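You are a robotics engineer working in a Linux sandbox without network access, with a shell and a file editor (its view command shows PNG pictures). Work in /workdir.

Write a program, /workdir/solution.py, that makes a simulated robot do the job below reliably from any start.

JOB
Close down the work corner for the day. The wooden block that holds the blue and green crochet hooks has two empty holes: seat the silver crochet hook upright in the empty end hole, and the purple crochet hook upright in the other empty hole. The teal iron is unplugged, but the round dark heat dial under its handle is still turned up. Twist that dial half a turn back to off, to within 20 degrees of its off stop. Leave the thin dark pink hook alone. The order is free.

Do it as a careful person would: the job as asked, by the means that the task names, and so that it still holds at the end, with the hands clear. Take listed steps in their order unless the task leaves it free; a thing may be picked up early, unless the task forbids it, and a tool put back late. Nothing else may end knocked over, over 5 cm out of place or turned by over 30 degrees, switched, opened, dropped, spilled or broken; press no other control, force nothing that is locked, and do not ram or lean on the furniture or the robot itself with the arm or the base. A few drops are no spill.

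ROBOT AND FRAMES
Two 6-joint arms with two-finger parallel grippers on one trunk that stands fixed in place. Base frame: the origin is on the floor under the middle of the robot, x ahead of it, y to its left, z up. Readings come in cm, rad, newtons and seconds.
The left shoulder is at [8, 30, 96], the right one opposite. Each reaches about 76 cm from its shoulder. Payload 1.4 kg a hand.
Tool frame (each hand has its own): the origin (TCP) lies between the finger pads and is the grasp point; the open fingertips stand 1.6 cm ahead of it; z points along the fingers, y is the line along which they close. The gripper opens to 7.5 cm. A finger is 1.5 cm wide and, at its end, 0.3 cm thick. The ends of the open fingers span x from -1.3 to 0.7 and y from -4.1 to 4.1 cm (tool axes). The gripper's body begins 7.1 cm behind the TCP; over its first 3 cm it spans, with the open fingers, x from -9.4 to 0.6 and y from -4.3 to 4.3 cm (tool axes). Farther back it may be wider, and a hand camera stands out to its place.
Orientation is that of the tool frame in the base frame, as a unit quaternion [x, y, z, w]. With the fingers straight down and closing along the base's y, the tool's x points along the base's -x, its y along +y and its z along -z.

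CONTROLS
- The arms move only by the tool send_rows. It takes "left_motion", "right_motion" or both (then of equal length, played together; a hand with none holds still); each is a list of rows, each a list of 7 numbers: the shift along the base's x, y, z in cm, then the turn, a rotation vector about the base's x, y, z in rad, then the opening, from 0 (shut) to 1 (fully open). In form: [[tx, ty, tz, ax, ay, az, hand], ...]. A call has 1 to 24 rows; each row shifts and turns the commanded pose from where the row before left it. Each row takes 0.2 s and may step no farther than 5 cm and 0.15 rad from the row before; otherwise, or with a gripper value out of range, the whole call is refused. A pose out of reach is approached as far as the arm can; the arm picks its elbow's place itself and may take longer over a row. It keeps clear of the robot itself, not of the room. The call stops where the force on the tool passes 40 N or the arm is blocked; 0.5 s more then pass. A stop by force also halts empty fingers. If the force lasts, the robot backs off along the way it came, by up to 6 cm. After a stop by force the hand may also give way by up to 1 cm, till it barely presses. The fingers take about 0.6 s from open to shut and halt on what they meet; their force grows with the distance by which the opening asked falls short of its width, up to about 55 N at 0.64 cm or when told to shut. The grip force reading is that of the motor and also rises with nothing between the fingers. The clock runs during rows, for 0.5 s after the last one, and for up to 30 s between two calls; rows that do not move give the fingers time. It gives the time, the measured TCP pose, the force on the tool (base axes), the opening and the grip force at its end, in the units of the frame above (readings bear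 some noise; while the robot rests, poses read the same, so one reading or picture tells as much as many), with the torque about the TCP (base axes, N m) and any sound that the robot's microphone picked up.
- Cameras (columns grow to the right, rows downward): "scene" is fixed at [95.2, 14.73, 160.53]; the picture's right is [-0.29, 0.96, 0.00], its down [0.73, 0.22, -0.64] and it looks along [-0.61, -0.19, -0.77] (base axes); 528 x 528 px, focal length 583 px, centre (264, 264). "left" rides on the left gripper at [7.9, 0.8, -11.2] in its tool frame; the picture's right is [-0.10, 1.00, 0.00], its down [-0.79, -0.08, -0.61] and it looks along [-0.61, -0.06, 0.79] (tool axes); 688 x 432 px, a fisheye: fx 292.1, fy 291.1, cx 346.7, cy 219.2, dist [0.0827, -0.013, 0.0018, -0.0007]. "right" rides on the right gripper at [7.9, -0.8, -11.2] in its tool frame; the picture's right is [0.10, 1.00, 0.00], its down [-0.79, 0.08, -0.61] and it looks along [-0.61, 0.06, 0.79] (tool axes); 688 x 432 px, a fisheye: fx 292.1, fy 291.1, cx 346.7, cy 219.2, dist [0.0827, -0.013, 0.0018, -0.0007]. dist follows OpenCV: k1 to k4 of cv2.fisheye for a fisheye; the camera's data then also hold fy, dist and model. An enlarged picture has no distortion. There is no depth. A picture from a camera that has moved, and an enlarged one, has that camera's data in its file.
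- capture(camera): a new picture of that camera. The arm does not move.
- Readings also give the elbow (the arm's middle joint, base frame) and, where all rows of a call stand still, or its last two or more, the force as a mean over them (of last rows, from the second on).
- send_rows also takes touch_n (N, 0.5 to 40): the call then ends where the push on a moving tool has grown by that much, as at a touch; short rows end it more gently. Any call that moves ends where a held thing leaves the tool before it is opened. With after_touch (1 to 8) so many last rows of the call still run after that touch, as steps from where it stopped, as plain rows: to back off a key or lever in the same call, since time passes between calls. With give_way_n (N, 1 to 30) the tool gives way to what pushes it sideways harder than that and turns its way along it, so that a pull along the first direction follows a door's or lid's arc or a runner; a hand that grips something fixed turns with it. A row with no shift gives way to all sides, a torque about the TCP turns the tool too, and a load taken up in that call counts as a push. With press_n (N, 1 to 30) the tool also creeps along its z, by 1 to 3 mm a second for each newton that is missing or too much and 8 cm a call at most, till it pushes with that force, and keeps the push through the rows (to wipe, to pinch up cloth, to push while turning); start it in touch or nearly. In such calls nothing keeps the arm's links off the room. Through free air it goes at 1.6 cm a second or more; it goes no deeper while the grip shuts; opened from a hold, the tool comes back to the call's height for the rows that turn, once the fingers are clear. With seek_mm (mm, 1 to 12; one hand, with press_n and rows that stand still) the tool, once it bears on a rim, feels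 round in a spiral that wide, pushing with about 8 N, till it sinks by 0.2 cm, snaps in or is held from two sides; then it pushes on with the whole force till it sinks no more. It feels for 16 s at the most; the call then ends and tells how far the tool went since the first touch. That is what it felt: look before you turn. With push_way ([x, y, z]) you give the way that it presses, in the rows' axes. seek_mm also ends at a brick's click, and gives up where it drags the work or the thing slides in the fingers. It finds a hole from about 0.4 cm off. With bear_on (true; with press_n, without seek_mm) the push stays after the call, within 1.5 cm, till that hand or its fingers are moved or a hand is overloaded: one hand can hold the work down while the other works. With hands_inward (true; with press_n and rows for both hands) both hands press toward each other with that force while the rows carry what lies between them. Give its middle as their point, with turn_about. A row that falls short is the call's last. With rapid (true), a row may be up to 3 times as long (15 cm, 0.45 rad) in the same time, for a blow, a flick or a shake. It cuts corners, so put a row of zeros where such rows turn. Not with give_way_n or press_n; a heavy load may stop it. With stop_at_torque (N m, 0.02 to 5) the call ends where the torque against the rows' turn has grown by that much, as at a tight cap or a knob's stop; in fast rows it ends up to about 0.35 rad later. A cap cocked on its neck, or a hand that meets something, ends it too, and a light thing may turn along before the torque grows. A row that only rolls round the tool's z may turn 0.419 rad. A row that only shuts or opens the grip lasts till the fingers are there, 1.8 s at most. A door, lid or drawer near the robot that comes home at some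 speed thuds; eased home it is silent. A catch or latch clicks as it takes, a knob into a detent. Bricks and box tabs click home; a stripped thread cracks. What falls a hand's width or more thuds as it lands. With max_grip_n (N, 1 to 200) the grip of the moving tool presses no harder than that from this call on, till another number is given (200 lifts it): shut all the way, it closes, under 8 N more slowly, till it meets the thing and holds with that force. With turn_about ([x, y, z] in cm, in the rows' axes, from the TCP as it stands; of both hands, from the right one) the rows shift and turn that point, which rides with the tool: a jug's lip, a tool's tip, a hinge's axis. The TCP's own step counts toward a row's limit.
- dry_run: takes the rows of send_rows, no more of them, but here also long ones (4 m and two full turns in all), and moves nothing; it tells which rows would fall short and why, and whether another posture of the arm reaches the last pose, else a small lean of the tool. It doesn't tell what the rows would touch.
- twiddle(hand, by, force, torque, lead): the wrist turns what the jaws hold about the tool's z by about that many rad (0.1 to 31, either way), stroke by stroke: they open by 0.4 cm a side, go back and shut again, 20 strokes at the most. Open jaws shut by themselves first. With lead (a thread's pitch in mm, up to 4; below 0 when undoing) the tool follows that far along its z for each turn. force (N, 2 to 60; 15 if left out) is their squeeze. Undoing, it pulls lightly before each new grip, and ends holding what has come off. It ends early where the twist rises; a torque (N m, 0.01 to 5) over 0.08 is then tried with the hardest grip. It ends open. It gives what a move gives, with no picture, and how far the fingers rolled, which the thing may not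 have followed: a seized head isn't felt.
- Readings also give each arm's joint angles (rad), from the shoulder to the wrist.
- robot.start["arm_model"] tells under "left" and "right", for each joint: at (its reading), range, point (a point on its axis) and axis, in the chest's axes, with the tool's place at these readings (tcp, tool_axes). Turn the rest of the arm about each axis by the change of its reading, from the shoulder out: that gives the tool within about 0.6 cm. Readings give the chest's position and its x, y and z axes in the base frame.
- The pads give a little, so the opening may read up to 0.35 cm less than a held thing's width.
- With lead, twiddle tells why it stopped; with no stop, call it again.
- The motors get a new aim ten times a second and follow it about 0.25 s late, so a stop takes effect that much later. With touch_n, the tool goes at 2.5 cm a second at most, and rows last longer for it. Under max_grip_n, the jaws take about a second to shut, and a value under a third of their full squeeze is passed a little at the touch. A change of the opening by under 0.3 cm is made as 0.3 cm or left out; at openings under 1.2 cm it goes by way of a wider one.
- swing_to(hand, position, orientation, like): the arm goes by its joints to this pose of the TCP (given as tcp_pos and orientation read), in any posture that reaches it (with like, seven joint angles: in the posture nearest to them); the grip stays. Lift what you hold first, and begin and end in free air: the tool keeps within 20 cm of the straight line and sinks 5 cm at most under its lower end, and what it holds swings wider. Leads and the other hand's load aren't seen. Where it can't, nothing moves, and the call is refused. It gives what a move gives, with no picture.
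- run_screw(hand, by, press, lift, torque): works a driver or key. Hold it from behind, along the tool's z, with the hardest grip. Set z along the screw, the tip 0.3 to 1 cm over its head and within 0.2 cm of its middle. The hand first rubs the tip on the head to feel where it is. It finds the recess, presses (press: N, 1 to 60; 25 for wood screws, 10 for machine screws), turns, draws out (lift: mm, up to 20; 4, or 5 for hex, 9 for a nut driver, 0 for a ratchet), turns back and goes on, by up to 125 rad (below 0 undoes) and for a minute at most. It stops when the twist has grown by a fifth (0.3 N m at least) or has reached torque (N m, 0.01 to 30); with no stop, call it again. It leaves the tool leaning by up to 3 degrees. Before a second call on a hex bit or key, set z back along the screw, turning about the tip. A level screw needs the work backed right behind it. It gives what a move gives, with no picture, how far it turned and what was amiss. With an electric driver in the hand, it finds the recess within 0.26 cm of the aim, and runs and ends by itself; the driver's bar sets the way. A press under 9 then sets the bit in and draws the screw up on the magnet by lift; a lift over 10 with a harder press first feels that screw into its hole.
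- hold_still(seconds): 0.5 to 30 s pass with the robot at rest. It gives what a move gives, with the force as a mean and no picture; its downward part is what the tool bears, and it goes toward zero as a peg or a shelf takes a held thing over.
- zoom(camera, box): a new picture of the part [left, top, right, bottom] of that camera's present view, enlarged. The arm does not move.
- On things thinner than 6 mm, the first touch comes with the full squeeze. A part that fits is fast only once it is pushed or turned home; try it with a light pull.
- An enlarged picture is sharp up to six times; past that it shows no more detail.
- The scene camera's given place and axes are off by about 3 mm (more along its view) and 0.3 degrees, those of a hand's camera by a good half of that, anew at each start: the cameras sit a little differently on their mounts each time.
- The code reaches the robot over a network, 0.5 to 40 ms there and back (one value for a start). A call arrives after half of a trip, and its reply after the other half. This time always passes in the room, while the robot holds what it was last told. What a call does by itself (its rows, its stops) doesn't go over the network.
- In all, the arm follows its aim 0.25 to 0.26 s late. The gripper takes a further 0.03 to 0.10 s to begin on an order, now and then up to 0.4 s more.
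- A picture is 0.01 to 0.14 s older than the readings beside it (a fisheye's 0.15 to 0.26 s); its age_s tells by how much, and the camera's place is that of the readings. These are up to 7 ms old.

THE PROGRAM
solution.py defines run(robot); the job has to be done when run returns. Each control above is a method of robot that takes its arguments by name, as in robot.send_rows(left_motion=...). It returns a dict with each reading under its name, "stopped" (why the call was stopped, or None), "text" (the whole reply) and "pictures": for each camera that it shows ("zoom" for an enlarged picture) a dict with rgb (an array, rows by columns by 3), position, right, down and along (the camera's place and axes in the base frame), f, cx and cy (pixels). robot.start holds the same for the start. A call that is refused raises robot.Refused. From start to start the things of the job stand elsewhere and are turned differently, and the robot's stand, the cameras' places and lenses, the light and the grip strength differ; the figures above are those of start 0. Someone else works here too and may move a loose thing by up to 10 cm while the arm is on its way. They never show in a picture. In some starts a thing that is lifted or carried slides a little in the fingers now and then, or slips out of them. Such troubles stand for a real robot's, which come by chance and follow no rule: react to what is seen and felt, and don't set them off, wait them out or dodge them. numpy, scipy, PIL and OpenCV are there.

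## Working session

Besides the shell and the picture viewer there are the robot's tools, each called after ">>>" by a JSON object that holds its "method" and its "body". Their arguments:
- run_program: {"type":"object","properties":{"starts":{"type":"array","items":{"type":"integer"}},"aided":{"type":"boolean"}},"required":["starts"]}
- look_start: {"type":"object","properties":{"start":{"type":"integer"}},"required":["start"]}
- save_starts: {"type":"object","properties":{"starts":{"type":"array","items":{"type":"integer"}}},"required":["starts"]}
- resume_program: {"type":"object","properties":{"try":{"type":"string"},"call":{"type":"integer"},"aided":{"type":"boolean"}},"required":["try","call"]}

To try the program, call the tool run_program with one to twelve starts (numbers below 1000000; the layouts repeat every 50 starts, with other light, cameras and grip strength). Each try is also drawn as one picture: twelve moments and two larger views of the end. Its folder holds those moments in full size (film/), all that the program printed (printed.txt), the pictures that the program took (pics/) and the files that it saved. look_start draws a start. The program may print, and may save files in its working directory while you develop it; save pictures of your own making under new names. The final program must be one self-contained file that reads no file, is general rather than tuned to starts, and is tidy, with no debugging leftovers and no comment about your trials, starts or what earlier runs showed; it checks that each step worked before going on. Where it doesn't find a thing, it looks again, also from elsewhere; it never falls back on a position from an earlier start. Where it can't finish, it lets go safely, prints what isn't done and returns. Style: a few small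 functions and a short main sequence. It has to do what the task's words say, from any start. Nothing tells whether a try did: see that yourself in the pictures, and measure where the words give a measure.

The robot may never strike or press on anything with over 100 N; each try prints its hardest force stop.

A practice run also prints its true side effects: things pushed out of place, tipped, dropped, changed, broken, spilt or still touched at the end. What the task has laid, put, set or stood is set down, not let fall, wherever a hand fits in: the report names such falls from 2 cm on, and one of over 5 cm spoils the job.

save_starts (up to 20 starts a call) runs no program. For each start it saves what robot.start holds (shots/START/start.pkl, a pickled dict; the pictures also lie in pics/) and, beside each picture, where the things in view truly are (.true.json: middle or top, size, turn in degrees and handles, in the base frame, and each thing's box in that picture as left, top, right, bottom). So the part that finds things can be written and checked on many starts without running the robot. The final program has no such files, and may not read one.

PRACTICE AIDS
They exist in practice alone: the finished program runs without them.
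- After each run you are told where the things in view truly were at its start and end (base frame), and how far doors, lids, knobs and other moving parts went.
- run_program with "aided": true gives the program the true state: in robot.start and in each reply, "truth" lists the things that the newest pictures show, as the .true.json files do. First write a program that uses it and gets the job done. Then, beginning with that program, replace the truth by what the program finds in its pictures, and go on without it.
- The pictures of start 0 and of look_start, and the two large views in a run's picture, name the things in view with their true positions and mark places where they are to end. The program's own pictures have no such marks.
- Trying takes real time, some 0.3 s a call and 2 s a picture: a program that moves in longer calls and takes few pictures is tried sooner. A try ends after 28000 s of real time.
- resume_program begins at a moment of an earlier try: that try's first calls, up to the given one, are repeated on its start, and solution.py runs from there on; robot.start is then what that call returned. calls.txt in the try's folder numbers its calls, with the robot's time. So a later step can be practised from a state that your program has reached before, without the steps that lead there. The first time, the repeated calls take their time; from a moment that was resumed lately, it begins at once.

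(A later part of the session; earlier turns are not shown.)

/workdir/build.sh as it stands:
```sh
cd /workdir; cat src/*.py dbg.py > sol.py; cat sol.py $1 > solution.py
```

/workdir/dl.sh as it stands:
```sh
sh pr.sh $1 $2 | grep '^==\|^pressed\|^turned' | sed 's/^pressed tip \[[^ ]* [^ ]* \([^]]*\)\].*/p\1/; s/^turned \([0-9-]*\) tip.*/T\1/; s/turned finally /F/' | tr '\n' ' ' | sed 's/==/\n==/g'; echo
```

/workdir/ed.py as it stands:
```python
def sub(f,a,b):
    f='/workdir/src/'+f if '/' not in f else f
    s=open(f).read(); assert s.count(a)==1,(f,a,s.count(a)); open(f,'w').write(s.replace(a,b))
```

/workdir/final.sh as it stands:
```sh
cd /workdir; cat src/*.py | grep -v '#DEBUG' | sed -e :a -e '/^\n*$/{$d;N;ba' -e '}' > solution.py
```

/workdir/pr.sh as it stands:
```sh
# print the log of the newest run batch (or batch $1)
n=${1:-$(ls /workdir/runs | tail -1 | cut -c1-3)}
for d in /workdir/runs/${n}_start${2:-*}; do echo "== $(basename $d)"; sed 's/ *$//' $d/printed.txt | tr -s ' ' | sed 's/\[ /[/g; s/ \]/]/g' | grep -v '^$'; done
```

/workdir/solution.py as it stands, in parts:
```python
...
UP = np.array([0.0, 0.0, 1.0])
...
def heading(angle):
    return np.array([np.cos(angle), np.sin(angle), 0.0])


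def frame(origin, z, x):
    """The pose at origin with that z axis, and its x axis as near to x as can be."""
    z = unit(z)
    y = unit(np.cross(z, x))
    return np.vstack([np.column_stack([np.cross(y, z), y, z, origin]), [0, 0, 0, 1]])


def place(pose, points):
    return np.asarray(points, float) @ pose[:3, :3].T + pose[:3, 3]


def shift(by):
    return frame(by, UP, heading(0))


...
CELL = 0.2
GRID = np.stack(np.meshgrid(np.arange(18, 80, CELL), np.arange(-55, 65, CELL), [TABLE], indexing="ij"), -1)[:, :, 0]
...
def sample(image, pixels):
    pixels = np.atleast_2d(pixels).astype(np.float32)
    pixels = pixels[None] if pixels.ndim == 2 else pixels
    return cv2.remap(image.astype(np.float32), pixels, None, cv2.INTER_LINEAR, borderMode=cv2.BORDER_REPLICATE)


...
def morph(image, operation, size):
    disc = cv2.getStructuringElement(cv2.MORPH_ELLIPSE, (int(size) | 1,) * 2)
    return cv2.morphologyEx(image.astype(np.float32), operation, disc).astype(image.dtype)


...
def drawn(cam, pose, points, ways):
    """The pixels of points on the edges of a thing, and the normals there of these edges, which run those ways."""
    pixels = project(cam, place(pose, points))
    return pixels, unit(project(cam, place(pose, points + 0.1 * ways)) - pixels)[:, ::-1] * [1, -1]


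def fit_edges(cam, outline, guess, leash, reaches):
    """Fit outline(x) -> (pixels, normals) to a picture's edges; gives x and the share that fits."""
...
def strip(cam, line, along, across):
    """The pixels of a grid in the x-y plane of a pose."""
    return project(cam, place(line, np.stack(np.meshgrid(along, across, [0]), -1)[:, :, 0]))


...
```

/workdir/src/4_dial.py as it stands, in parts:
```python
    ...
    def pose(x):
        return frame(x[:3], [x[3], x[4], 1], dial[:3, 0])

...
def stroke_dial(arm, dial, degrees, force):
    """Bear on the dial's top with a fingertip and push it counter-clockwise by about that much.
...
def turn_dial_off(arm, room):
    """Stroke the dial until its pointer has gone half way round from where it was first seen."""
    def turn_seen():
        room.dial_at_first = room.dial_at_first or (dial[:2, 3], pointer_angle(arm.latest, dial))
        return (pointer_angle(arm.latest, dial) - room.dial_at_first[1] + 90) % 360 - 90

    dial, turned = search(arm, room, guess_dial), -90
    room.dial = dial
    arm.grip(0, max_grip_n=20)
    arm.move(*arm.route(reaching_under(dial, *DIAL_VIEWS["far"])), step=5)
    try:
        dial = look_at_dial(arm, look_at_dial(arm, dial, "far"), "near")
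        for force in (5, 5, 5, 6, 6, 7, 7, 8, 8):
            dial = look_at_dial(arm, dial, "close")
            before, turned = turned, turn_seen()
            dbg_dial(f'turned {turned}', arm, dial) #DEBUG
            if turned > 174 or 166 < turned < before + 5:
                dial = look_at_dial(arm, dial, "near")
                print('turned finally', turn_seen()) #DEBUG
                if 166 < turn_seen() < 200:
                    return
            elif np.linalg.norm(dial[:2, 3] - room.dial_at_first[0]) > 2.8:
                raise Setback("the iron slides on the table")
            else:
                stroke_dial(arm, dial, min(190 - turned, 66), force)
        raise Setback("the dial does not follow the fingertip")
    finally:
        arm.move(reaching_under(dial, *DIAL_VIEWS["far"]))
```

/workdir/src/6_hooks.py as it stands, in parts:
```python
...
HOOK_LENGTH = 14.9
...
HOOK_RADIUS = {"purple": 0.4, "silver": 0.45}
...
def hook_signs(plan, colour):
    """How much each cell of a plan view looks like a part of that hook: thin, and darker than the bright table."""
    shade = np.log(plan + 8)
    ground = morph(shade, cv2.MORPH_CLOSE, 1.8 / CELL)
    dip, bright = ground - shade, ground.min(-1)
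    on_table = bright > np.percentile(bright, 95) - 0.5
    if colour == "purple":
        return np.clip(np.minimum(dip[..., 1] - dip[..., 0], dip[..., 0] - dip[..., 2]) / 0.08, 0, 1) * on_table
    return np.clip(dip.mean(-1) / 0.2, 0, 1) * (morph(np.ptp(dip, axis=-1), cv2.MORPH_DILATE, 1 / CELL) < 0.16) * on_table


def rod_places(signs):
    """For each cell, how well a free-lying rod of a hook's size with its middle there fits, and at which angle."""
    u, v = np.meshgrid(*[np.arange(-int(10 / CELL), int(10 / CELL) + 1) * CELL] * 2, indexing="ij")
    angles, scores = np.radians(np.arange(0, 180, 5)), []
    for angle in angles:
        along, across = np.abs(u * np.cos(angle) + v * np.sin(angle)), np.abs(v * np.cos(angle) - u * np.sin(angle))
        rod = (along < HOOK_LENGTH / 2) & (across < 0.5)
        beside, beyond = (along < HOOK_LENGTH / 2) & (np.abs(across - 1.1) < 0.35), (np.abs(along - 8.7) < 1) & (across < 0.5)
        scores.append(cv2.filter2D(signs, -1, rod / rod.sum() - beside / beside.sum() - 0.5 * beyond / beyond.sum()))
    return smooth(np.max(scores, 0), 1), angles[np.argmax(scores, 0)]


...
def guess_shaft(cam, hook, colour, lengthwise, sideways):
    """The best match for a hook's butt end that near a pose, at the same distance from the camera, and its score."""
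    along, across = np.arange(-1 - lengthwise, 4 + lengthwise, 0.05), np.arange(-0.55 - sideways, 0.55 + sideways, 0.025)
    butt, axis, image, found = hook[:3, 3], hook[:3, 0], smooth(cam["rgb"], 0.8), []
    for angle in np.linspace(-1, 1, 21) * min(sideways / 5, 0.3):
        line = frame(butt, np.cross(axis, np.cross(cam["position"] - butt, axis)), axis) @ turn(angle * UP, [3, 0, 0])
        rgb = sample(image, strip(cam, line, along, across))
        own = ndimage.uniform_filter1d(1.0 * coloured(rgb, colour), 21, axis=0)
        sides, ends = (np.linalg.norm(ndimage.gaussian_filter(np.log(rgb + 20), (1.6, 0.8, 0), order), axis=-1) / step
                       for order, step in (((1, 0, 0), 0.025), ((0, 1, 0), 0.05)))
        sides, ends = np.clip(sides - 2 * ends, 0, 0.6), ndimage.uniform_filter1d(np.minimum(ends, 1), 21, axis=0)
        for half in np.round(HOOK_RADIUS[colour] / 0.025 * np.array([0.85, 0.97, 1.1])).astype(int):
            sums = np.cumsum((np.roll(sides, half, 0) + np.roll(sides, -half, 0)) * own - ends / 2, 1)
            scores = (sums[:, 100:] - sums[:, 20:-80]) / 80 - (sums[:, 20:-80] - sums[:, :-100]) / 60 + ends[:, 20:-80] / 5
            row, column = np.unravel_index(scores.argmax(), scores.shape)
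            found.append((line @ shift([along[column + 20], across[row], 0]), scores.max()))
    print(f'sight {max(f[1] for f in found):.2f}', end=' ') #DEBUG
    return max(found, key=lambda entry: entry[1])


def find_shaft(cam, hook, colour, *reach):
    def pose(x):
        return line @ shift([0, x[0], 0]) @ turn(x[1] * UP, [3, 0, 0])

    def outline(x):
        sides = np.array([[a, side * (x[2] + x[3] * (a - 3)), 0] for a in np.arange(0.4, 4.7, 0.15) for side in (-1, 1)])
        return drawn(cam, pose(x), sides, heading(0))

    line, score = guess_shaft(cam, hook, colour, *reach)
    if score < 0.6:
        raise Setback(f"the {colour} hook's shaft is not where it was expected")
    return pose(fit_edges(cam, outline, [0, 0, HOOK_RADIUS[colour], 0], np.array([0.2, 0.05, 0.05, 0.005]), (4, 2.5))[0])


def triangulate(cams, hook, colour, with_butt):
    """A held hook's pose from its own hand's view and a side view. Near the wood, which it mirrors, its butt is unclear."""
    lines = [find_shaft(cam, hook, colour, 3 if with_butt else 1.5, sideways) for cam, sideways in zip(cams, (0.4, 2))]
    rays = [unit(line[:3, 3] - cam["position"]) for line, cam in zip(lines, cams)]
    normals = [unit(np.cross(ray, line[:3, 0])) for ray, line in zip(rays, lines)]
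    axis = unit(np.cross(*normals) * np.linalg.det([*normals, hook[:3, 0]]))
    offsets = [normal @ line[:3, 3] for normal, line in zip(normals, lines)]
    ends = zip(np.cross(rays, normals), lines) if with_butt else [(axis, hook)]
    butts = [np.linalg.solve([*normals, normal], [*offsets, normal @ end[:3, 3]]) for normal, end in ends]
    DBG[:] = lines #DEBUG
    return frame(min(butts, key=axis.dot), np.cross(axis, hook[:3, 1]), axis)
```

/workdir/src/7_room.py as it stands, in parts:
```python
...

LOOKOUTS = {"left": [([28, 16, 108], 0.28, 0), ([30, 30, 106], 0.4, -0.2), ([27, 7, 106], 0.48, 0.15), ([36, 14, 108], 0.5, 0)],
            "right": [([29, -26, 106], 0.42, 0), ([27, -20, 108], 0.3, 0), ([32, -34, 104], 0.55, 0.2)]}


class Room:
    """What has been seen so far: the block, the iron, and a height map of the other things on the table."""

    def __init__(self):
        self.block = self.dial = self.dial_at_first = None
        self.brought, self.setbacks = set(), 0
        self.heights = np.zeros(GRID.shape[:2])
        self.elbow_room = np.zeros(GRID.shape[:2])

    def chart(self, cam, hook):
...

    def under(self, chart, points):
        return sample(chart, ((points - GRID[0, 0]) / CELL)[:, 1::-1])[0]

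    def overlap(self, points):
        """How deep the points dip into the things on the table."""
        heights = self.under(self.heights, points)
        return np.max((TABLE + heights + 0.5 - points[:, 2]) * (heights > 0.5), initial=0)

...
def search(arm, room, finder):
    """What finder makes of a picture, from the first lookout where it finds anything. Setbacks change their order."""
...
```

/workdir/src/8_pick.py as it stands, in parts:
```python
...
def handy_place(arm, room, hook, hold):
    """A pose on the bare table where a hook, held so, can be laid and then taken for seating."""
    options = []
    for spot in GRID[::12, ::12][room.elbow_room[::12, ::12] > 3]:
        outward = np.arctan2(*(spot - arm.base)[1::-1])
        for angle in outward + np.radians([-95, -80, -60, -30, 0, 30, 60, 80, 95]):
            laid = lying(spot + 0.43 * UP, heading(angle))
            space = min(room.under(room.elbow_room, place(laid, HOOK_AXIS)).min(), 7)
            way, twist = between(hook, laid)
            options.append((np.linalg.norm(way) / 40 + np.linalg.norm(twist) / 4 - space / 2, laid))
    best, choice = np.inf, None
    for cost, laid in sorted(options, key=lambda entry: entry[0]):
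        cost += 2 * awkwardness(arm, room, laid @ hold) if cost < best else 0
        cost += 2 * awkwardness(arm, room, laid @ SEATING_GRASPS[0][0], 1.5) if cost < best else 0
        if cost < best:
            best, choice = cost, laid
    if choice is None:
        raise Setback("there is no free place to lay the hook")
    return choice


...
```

```bash
cd /workdir && cat > e9.py <<'EOF'
from ed import sub
sub('4_dial.py','''    """Stroke the dial until its pointer has gone half way round from where it was first seen."""
''','''    """Stroke the dial until its pointer has gone half way round from where it was first seen.

    After a stroke that hardly turns it, the next ones go nearer to the rim for more leverage.
    """
''')
sub('4_dial.py','''    dial, turned = search(arm, room, guess_dial), -90
''','''    dial, turned, outward = search(arm, room, guess_dial), -90, 0.0
''')
sub('4_dial.py','''                stroke_dial(arm, dial, min(190 - turned, 66), force)
''','''                outward = min(outward + 0.25 * (turned < before + 15), 0.75)
                stroke_dial(arm, dial @ shift([0, -outward, 0]), min(190 - turned, 66), force)
''')
sub('6_hooks.py','''    return np.clip(dip.mean(-1) / 0.2, 0, 1) * (morph(np.ptp(dip, axis=-1), cv2.MORPH_DILATE, 1 / CELL) < 0.16) * on_table
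''','''    grey = morph(np.ptp(dip, axis=-1), cv2.MORPH_DILATE, 1 / CELL) < 0.16
    return np.clip(dip.mean(-1) / 0.2, 0, 1) * grey * on_table
''')
sub('6_hooks.py','''        beside, beyond = (along < HOOK_LENGTH / 2) & (np.abs(across - 1.1) < 0.35), (np.abs(along - 8.7) < 1) & (across < 0.5)
''','''        beside = (along < HOOK_LENGTH / 2) & (np.abs(across - 1.1) < 0.35)
        beyond = (np.abs(along - 8.7) < 1) & (across < 0.5)
''')
sub('6_hooks.py','''    along, across = np.arange(-1 - lengthwise, 4 + lengthwise, 0.05), np.arange(-0.55 - sideways, 0.55 + sideways, 0.025)
''','''    along = np.arange(-1 - lengthwise, 4 + lengthwise, 0.05)
    across = np.arange(-0.55 - sideways, 0.55 + sideways, 0.025)
''')
sub('6_hooks.py','''            scores = (sums[:, 100:] - sums[:, 20:-80]) / 80 - (sums[:, 20:-80] - sums[:, :-100]) / 60 + ends[:, 20:-80] / 5
''','''            above, below = sums[:, 100:] - sums[:, 20:-80], sums[:, 20:-80] - sums[:, :-100]
            scores = above / 80 - below / 60 + ends[:, 20:-80] / 5
''')
sub('6_hooks.py','''        sides = np.array([[a, side * (x[2] + x[3] * (a - 3)), 0] for a in np.arange(0.4, 4.7, 0.15) for side in (-1, 1)])
        return drawn(cam, pose(x), sides, heading(0))
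''','''        sides = [[a, side * (x[2] + x[3] * (a - 3)), 0] for a in np.arange(0.4, 4.7, 0.15) for side in (-1, 1)]
        return drawn(cam, pose(x), np.array(sides), heading(0))
''')
sub('6_hooks.py','''    return pose(fit_edges(cam, outline, [0, 0, HOOK_RADIUS[colour], 0], np.array([0.2, 0.05, 0.05, 0.005]), (4, 2.5))[0])
''','''    x, _ = fit_edges(cam, outline, [0, 0, HOOK_RADIUS[colour], 0], np.array([0.2, 0.05, 0.05, 0.005]), (4, 2.5))
    return pose(x)
''')
sub('6_hooks.py','''    """A held hook's pose from its own hand's view and a side view. Near the wood, which it mirrors, its butt is unclear."""
''','''    """A held hook's pose from its own hand's view and a side view. Near the wood it mirrors, its butt is unclear."""
''')
sub('7_room.py','''LOOKOUTS = {"left": [([28, 16, 108], 0.28, 0), ([30, 30, 106], 0.4, -0.2), ([27, 7, 106], 0.48, 0.15), ([36, 14, 108], 0.5, 0)],
''','''LOOKOUTS = {"left": [([28, 16, 108], 0.28, 0), ([30, 30, 106], 0.4, -0.2), ([27, 7, 106], 0.48, 0.15),
                     ([36, 14, 108], 0.5, 0)],
''')
sub('7_room.py','''    def under(self, chart, points):
        return sample(chart, ((points - GRID[0, 0]) / CELL)[:, 1::-1])[0]

''','')
sub('7_room.py','''class Room:
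''','''def under(chart, points):
    """What a chart of the table holds under these points."""
    return sample(chart, ((points - GRID[0, 0]) / CELL)[:, 1::-1])[0]


class Room:
''')
sub('7_room.py','self.under(','under(')
sub('8_pick.py','room.under(','under(')
EOF
python e9.py && sh final.sh && awk 'length>120{print FILENAME": "FNR": "length": "$0}' solution.py; python -m pyflakes solution.py 2>&1 | head; sh build.sh
```

```text
solution.py: 742: 123:         return min([np.linalg.norm(np.maximum(np.abs(place(np.linalg.inv(pose), points) - middle) - half, 0), axis=1).min()
solution.py: 817: 124:     """The hand's pose in a lying hook's frame, its fingertips on the table; unless flipped, the camera is over the butt."""
solution.py: 899: 122:         pixels = strip(cam, frame(tips, UP, hook[:3, 0]), spot + np.arange(-0.5, 0.5, 0.025), np.arange(-1.35, 1.4, 0.05))
python3.13: No module named pyflakes
```

```bash
cd /workdir && cat > e10.py <<'EOF'
from ed import sub
sub('7_room.py','''        return min([np.linalg.norm(np.maximum(np.abs(place(np.linalg.inv(pose), points) - middle) - half, 0), axis=1).min()
                    for pose, middle, half in boxes if pose is not None], default=99)
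''','''        gaps = [np.maximum(np.abs(place(np.linalg.inv(pose), points) - middle) - half, 0)
                for pose, middle, half in boxes if pose is not None]
        return min([np.linalg.norm(gap, axis=1).min() for gap in gaps], default=99)
''')
sub('8_pick.py','''    """The hand's pose in a lying hook's frame, its fingertips on the table; unless flipped, the camera is over the butt."""
''','''    """The hand's pose in a lying hook's frame, fingertips on the table; unless flipped, the camera is over the butt."""
''')
sub('8_pick.py','''        pixels = strip(cam, frame(tips, UP, hook[:3, 0]), spot + np.arange(-0.5, 0.5, 0.025), np.arange(-1.35, 1.4, 0.05))
''','''        along, across = spot + np.arange(-0.5, 0.5, 0.025), np.arange(-1.35, 1.4, 0.05)
        pixels = strip(cam, frame(tips, UP, hook[:3, 0]), along, across)
''')
EOF
python e10.py && sh final.sh && awk 'length>120{print FILENAME": "FNR": "length": "$0}' solution.py; diff keep_028_final.py solution.py | grep -c '^>' ; sh build.sh; python -c "import sol"
```

```text
35
```

>>> {"method": "run_program", "body": {"starts": [122,30,11], "aided": true}}

```text
start 122: the program ran to its end; ended at 348 s after 265 calls; force stops 0; side effects: none; picture: runs/030_start122/film.png
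truly, at the start (base frame, cm): iron heat dial middle [48.0, -17.5, 81.9], turned to 180.0 degrees (shut 0.0, open 270.0); crochet hook middle [41.3, 16.8, 74.4], turned -74.0 degrees; fourth hook slot top [57.0, 14.0, 75.0], turned -90.0 degrees; crochet hook middle [47.1, 33.9, 74.4], turned -162.0 degrees; third hook slot top [57.0, 18.0, 75.0], turned -90.0 degrees; crochet hook middle [57.0, 26.0, 82.5], turned 9.0 degrees; iron middle [48.0, -16.0, 81.6], turned -90.0 degrees; crochet hook middle [56.5, 22.5, 82.4], turned 136.0 degrees; yarn scale tare button middle [38.4, 48.5, 75.9], slid to -0.0 (shut 0.0, open 0.2); hook stand middle [57.0, 20.0, 76.7], turned -90.0 degrees; yarn scale middle [47.0, 54.0, 74.9], turned -90.0 degrees; bead bowl middle [68.0, 36.0, 76.6], turned -90.0 degrees; cotton lining middle [74.5, -20.4, 75.3], its own corners [[64.6, -9.7, 75.3], [63.5, -29.1, 75.3], [83.1, -30.4, 75.7], [84.3, -11.0, 75.3]], 100% lying open; crochet hook middle [73.0, 18.0, 74.2], turned -90.0 degrees; felt pressing mat middle [74.0, -14.5, 74.6], turned -90.0 degrees; granny square middle [70.0, 52.0, 74.3], its own corners [[62.1, 55.0, 74.3], [67.0, 44.1, 74.3], [77.9, 49.0, 74.3], [73.0, 59.9, 74.3]], 100% lying open
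truly, at the end (base frame, cm): iron heat dial middle [48.7, -17.5, 81.9], turned to 0.7 degrees (shut 0.0, open 270.0); crochet hook middle [56.9, 14.0, 82.5], turned -156.0 degrees; fourth hook slot top [57.0, 14.0, 75.0], turned -90.0 degrees; crochet hook middle [57.1, 17.9, 82.5], turned 54.0 degrees; third hook slot top [57.0, 18.0, 75.0], turned -90.0 degrees; iron middle [48.7, -16.0, 81.6], turned -91.0 degrees; crochet hook middle [56.5, 22.5, 82.4], turned 136.0 degrees; crochet hook middle [57.0, 26.0, 82.5], turned -118.0 degrees; hook stand middle [57.0, 20.0, 76.7], turned -90.0 degrees
truly, parts that move: iron heat dial turns from 0 (shut) to 270 (open) degrees: 180 at the start, -0 to 180.4 on the way, 0.7 at the end; yarn scale tare button slides from 0 (shut) to 2 (open) mm: -0 at the start, -0 to -0 on the way, -0 at the end

start 30: the program ran to its end; ended at 316 s after 239 calls; force stops 0; side effects: none; picture: runs/030_start30/film.png
truly, at the start (base frame, cm): iron heat dial middle [48.0, -17.5, 81.9], turned to 180.0 degrees (shut 0.0, open 270.0); crochet hook middle [40.0, 8.5, 74.4], turned -92.0 degrees; fourth hook slot top [57.0, 14.0, 75.0], turned -90.0 degrees; crochet hook middle [44.6, 31.9, 74.4], turned 136.0 degrees; third hook slot top [57.0, 18.0, 75.0], turned -90.0 degrees; crochet hook middle [57.0, 26.0, 82.5], turned 9.0 degrees; iron middle [48.0, -16.0, 81.6], turned -90.0 degrees; crochet hook middle [56.5, 22.5, 82.4], turned 136.0 degrees; yarn scale tare button middle [38.4, 48.5, 75.9], slid to -0.0 (shut 0.0, open 0.2); hook stand middle [57.0, 20.0, 76.7], turned -90.0 degrees; yarn scale middle [47.0, 54.0, 74.9], turned -90.0 degrees; bead bowl middle [68.0, 36.0, 76.6],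 turned -90.0 degrees; cotton lining middle [74.5, -20.4, 75.3], its own corners [[64.6, -9.7, 75.3], [63.5, -29.1, 75.3], [83.1, -30.4, 75.7], [84.3, -11.0, 75.3]], 100% lying open; crochet hook middle [73.0, 18.0, 74.2], turned -90.0 degrees; felt pressing mat middle [74.0, -14.5, 74.6], turned -90.0 degrees; granny square middle [70.0, 52.0, 74.3], its own corners [[62.1, 55.0, 74.3], [67.0, 44.1, 74.3], [77.9, 49.0, 74.3], [73.0, 59.9, 74.3]], 100% lying open
truly, at the end (base frame, cm): iron heat dial middle [48.0, -17.5, 81.9], turned to 0.6 degrees (shut 0.0, open 270.0); crochet hook middle [56.9, 14.0, 82.5], turned -179.0 degrees; fourth hook slot top [57.0, 14.0, 75.0], turned -90.0 degrees; crochet hook middle [57.0, 18.1, 82.5], turned 48.0 degrees; third hook slot top [57.0, 18.0, 75.0], turned -90.0 degrees; iron middle [48.0, -16.0, 81.6], turned -90.0 degrees; crochet hook middle [56.5, 22.5, 82.4], turned 136.0 degrees; crochet hook middle [57.0, 26.0, 82.5], turned 170.0 degrees; hook stand middle [57.0, 20.0, 76.7], turned -90.0 degrees
truly, parts that move: iron heat dial turns from 0 (shut) to 270 (open) degrees: 180 at the start, -0 to 180 on the way, 0.6 at the end; yarn scale tare button slides from 0 (shut) to 2 (open) mm: -0 at the start, -0 to -0 on the way, -0 at the end

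start 11: the program ran to its end; ended at 265 s after 202 calls; force stops 0; side effects: none; picture: runs/030_start11/film.png
truly, at the start (base frame, cm): iron heat dial middle [43.0, -17.5, 81.9], turned to 180.0 degrees (shut 0.0, open 270.0); crochet hook middle [35.1, 16.7, 74.4], turned -127.0 degrees; fourth hook slot top [52.0, 14.0, 75.0], turned -90.0 degrees; crochet hook middle [37.3, 37.7, 74.4], turned 41.0 degrees; third hook slot top [52.0, 18.0, 75.0], turned -90.0 degrees; crochet hook middle [52.0, 26.0, 82.5], turned 9.0 degrees; crochet hook middle [51.5, 22.5, 82.4], turned 136.0 degrees; iron middle [43.0, -16.0, 81.6], turned -90.0 degrees; hook stand middle [52.0, 20.0, 76.7], turned -90.0 degrees; yarn scale tare button middle [33.4, 48.5, 75.9], slid to -0.0 (shut 0.0, open 0.2); bead bowl middle [63.0, 36.0, 76.6], turned -90.0 degrees; yarn scale middle [42.0, 54.0, 74.9], turned -90.0 degrees; cotton lining middle [69.5, -20.4, 75.3], its own corners [[59.6, -9.7, 75.3], [58.5, -29.1, 75.3], [78.1, -30.4, 75.7], [79.3, -11.0, 75.3]], 100% lying open; crochet hook middle [68.0, 18.0, 74.2], turned -90.0 degrees; felt pressing mat middle [69.0, -14.5, 74.6], turned -90.0 degrees; granny square middle [65.0, 52.0, 74.3], its own corners [[57.1, 55.0, 74.3], [62.0, 44.1, 74.3], [72.9, 49.0, 74.3], [68.0, 59.9, 74.3]], 100% lying open
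truly, at the end (base frame, cm): iron heat dial middle [43.0, -17.5, 81.9], turned to 0.3 degrees (shut 0.0, open 270.0); crochet hook middle [51.9, 14.0, 82.5], turned 73.0 degrees; fourth hook slot top [52.0, 14.0, 75.0], turned -90.0 degrees; crochet hook middle [52.2, 17.9, 82.5], turned 53.0 degrees; third hook slot top [52.0, 18.0, 75.0], turned -90.0 degrees; iron middle [43.0, -16.0, 81.6], turned -90.0 degrees; crochet hook middle [51.5, 22.5, 82.4], turned 136.0 degrees; crochet hook middle [52.0, 26.0, 82.5], turned -120.0 degrees; hook stand middle [52.0, 20.0, 76.7], turned -90.0 degrees
truly, parts that move: iron heat dial turns from 0 (shut) to 270 (open) degrees: 180 at the start, -0 to 180 on the way, 0.3 at the end; yarn scale tare button slides from 0 (shut) to 2 (open) mm: -0 at the start, -0 to -0 on the way, -0 at the end
```

```bash
cd /workdir && sh final.sh && sh dl.sh 030; grep '^pressed\|^pushed\|^turn' runs/030_start122/printed.txt | cut -c1-150
```

```text
== 030_start11 T0 p-0.18 T82 p-0.19 T156 p-0.23 T182 F184 
== 030_start122 T0 p-0.41 T38 p-0.62 p-0.48 T76 p-0.52 p-0.42 T82 p-0.62 p-0.46 T98 p-0.6 p-0.45 T100 p-0.59 p-0.49 T182 F184 
== 030_start30 T0 p-0.65 p-0.4 T66 p-0.77 p-0.43 T138 p-0.7 p-0.48 T182 F186 
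turned 0 tip [-1.63 -0.2   2.24] [-0.8, 0.0, 0.5] [(180.0, [48.0, -17.5])]
pressed tip [-1.01 -0.79 -0.41] [0.7, -0.5, 3.8] [(180.4, [48.0, -17.5])]
pushed tip [ 0.9  -0.69 -0.37] [-5.4, 0.0, 8.3] [(144.4, [48.0, -17.5])]
turned 38 tip [-1.44 -0.98  1.86] [2.7, 1.0, -2.5] [(144.3, [48.0, -17.5])]
pressed tip [-1.12 -1.   -0.62] [-1.7, -0.2, 5.3] [(143.5, [48.0, -17.5])]
pressed tip [-1.06 -0.88 -0.48] [-1.3, -0.6, 6.0] [(143.4, [48.0, -17.5])]
pushed tip [ 0.84 -0.91 -0.42] [-4.7, 0.0, 6.7] [(113.1, [48.1, -17.5])]
turned 76 tip [-1.71 -0.72  1.89] [2.6, 1.3, -3.5] [(113.8, [48.1, -17.5])]
pressed tip [-1.06 -0.87 -0.52] [-2.0, -0.1, 6.5] [(113.8, [48.1, -17.5])]
pressed tip [-0.97 -0.91 -0.42] [-2.5, -0.9, 6.0] [(113.1, [48.1, -17.5])]
pushed tip [ 0.94 -0.71 -0.4 ] [-5.5, 0.0, 6.9] [(107.1, [48.3, -17.5])]
turned 82 tip [-1.75 -0.87  1.7 ] [2.2, 0.9, -2.6] [(107.4, [48.3, -17.5])]
pressed tip [-1.1  -0.77 -0.62] [-2.6, -1.8, 7.5] [(107.7, [48.3, -17.5])]
pressed tip [-0.98 -0.74 -0.46] [-3.1, -1.1, 3.8] [(105.6, [48.3, -17.5])]
pushed tip [ 0.93 -0.72 -0.43] [-6.5, 0.6, 9.1] [(81.7, [48.4, -17.5])]
turned 98 tip [-1.68 -0.85  1.9 ] [3.2, 0.9, -2.4] [(90.4, [48.5, -17.5])]
pressed tip [-0.98 -0.84 -0.6 ] [-1.2, -0.3, 5.8] [(90.0, [48.5, -17.5])]
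pressed tip [-0.91 -0.8  -0.45] [-1.5, -1.2, 7.2] [(89.4, [48.5, -17.5])]
pushed tip [ 0.91 -0.74 -0.43] [-7.5, -0.6, 8.7] [(87.6, [48.6, -17.5])]
turned 100 tip [-1.66 -0.63  1.83] [2.6, 0.9, -2.0] [(90.2, [48.6, -17.5])]
pressed tip [-1.   -0.83 -0.59] [-1.7, -0.5, 6.9] [(88.7, [48.6, -17.5])]
pressed tip [-1.01 -0.74 -0.49] [-1.7, -0.7, 9.1] [(87.7, [48.6, -17.5])]
pushed tip [ 0.86 -0.43 -0.46] [-7.2, -0.3, 10.8] [(-0.0, [48.7, -17.5])]
turned 182 tip [-1.58 -0.62  1.88] [3.0, 0.9, -1.8] [(0.7, [48.7, -17.5])]
turned finally 184
```

```bash
cd /workdir && sh final.sh && grep -c 'DEBUG\|dbg\|truth\|open(' solution.py; wc -l solution.py; md5sum solution.py; cp solution.py keep_031_final.py
```

```text
0
1095 solution.py
70e5a98d00ac1a5699c42887f90d2473  solution.py
```

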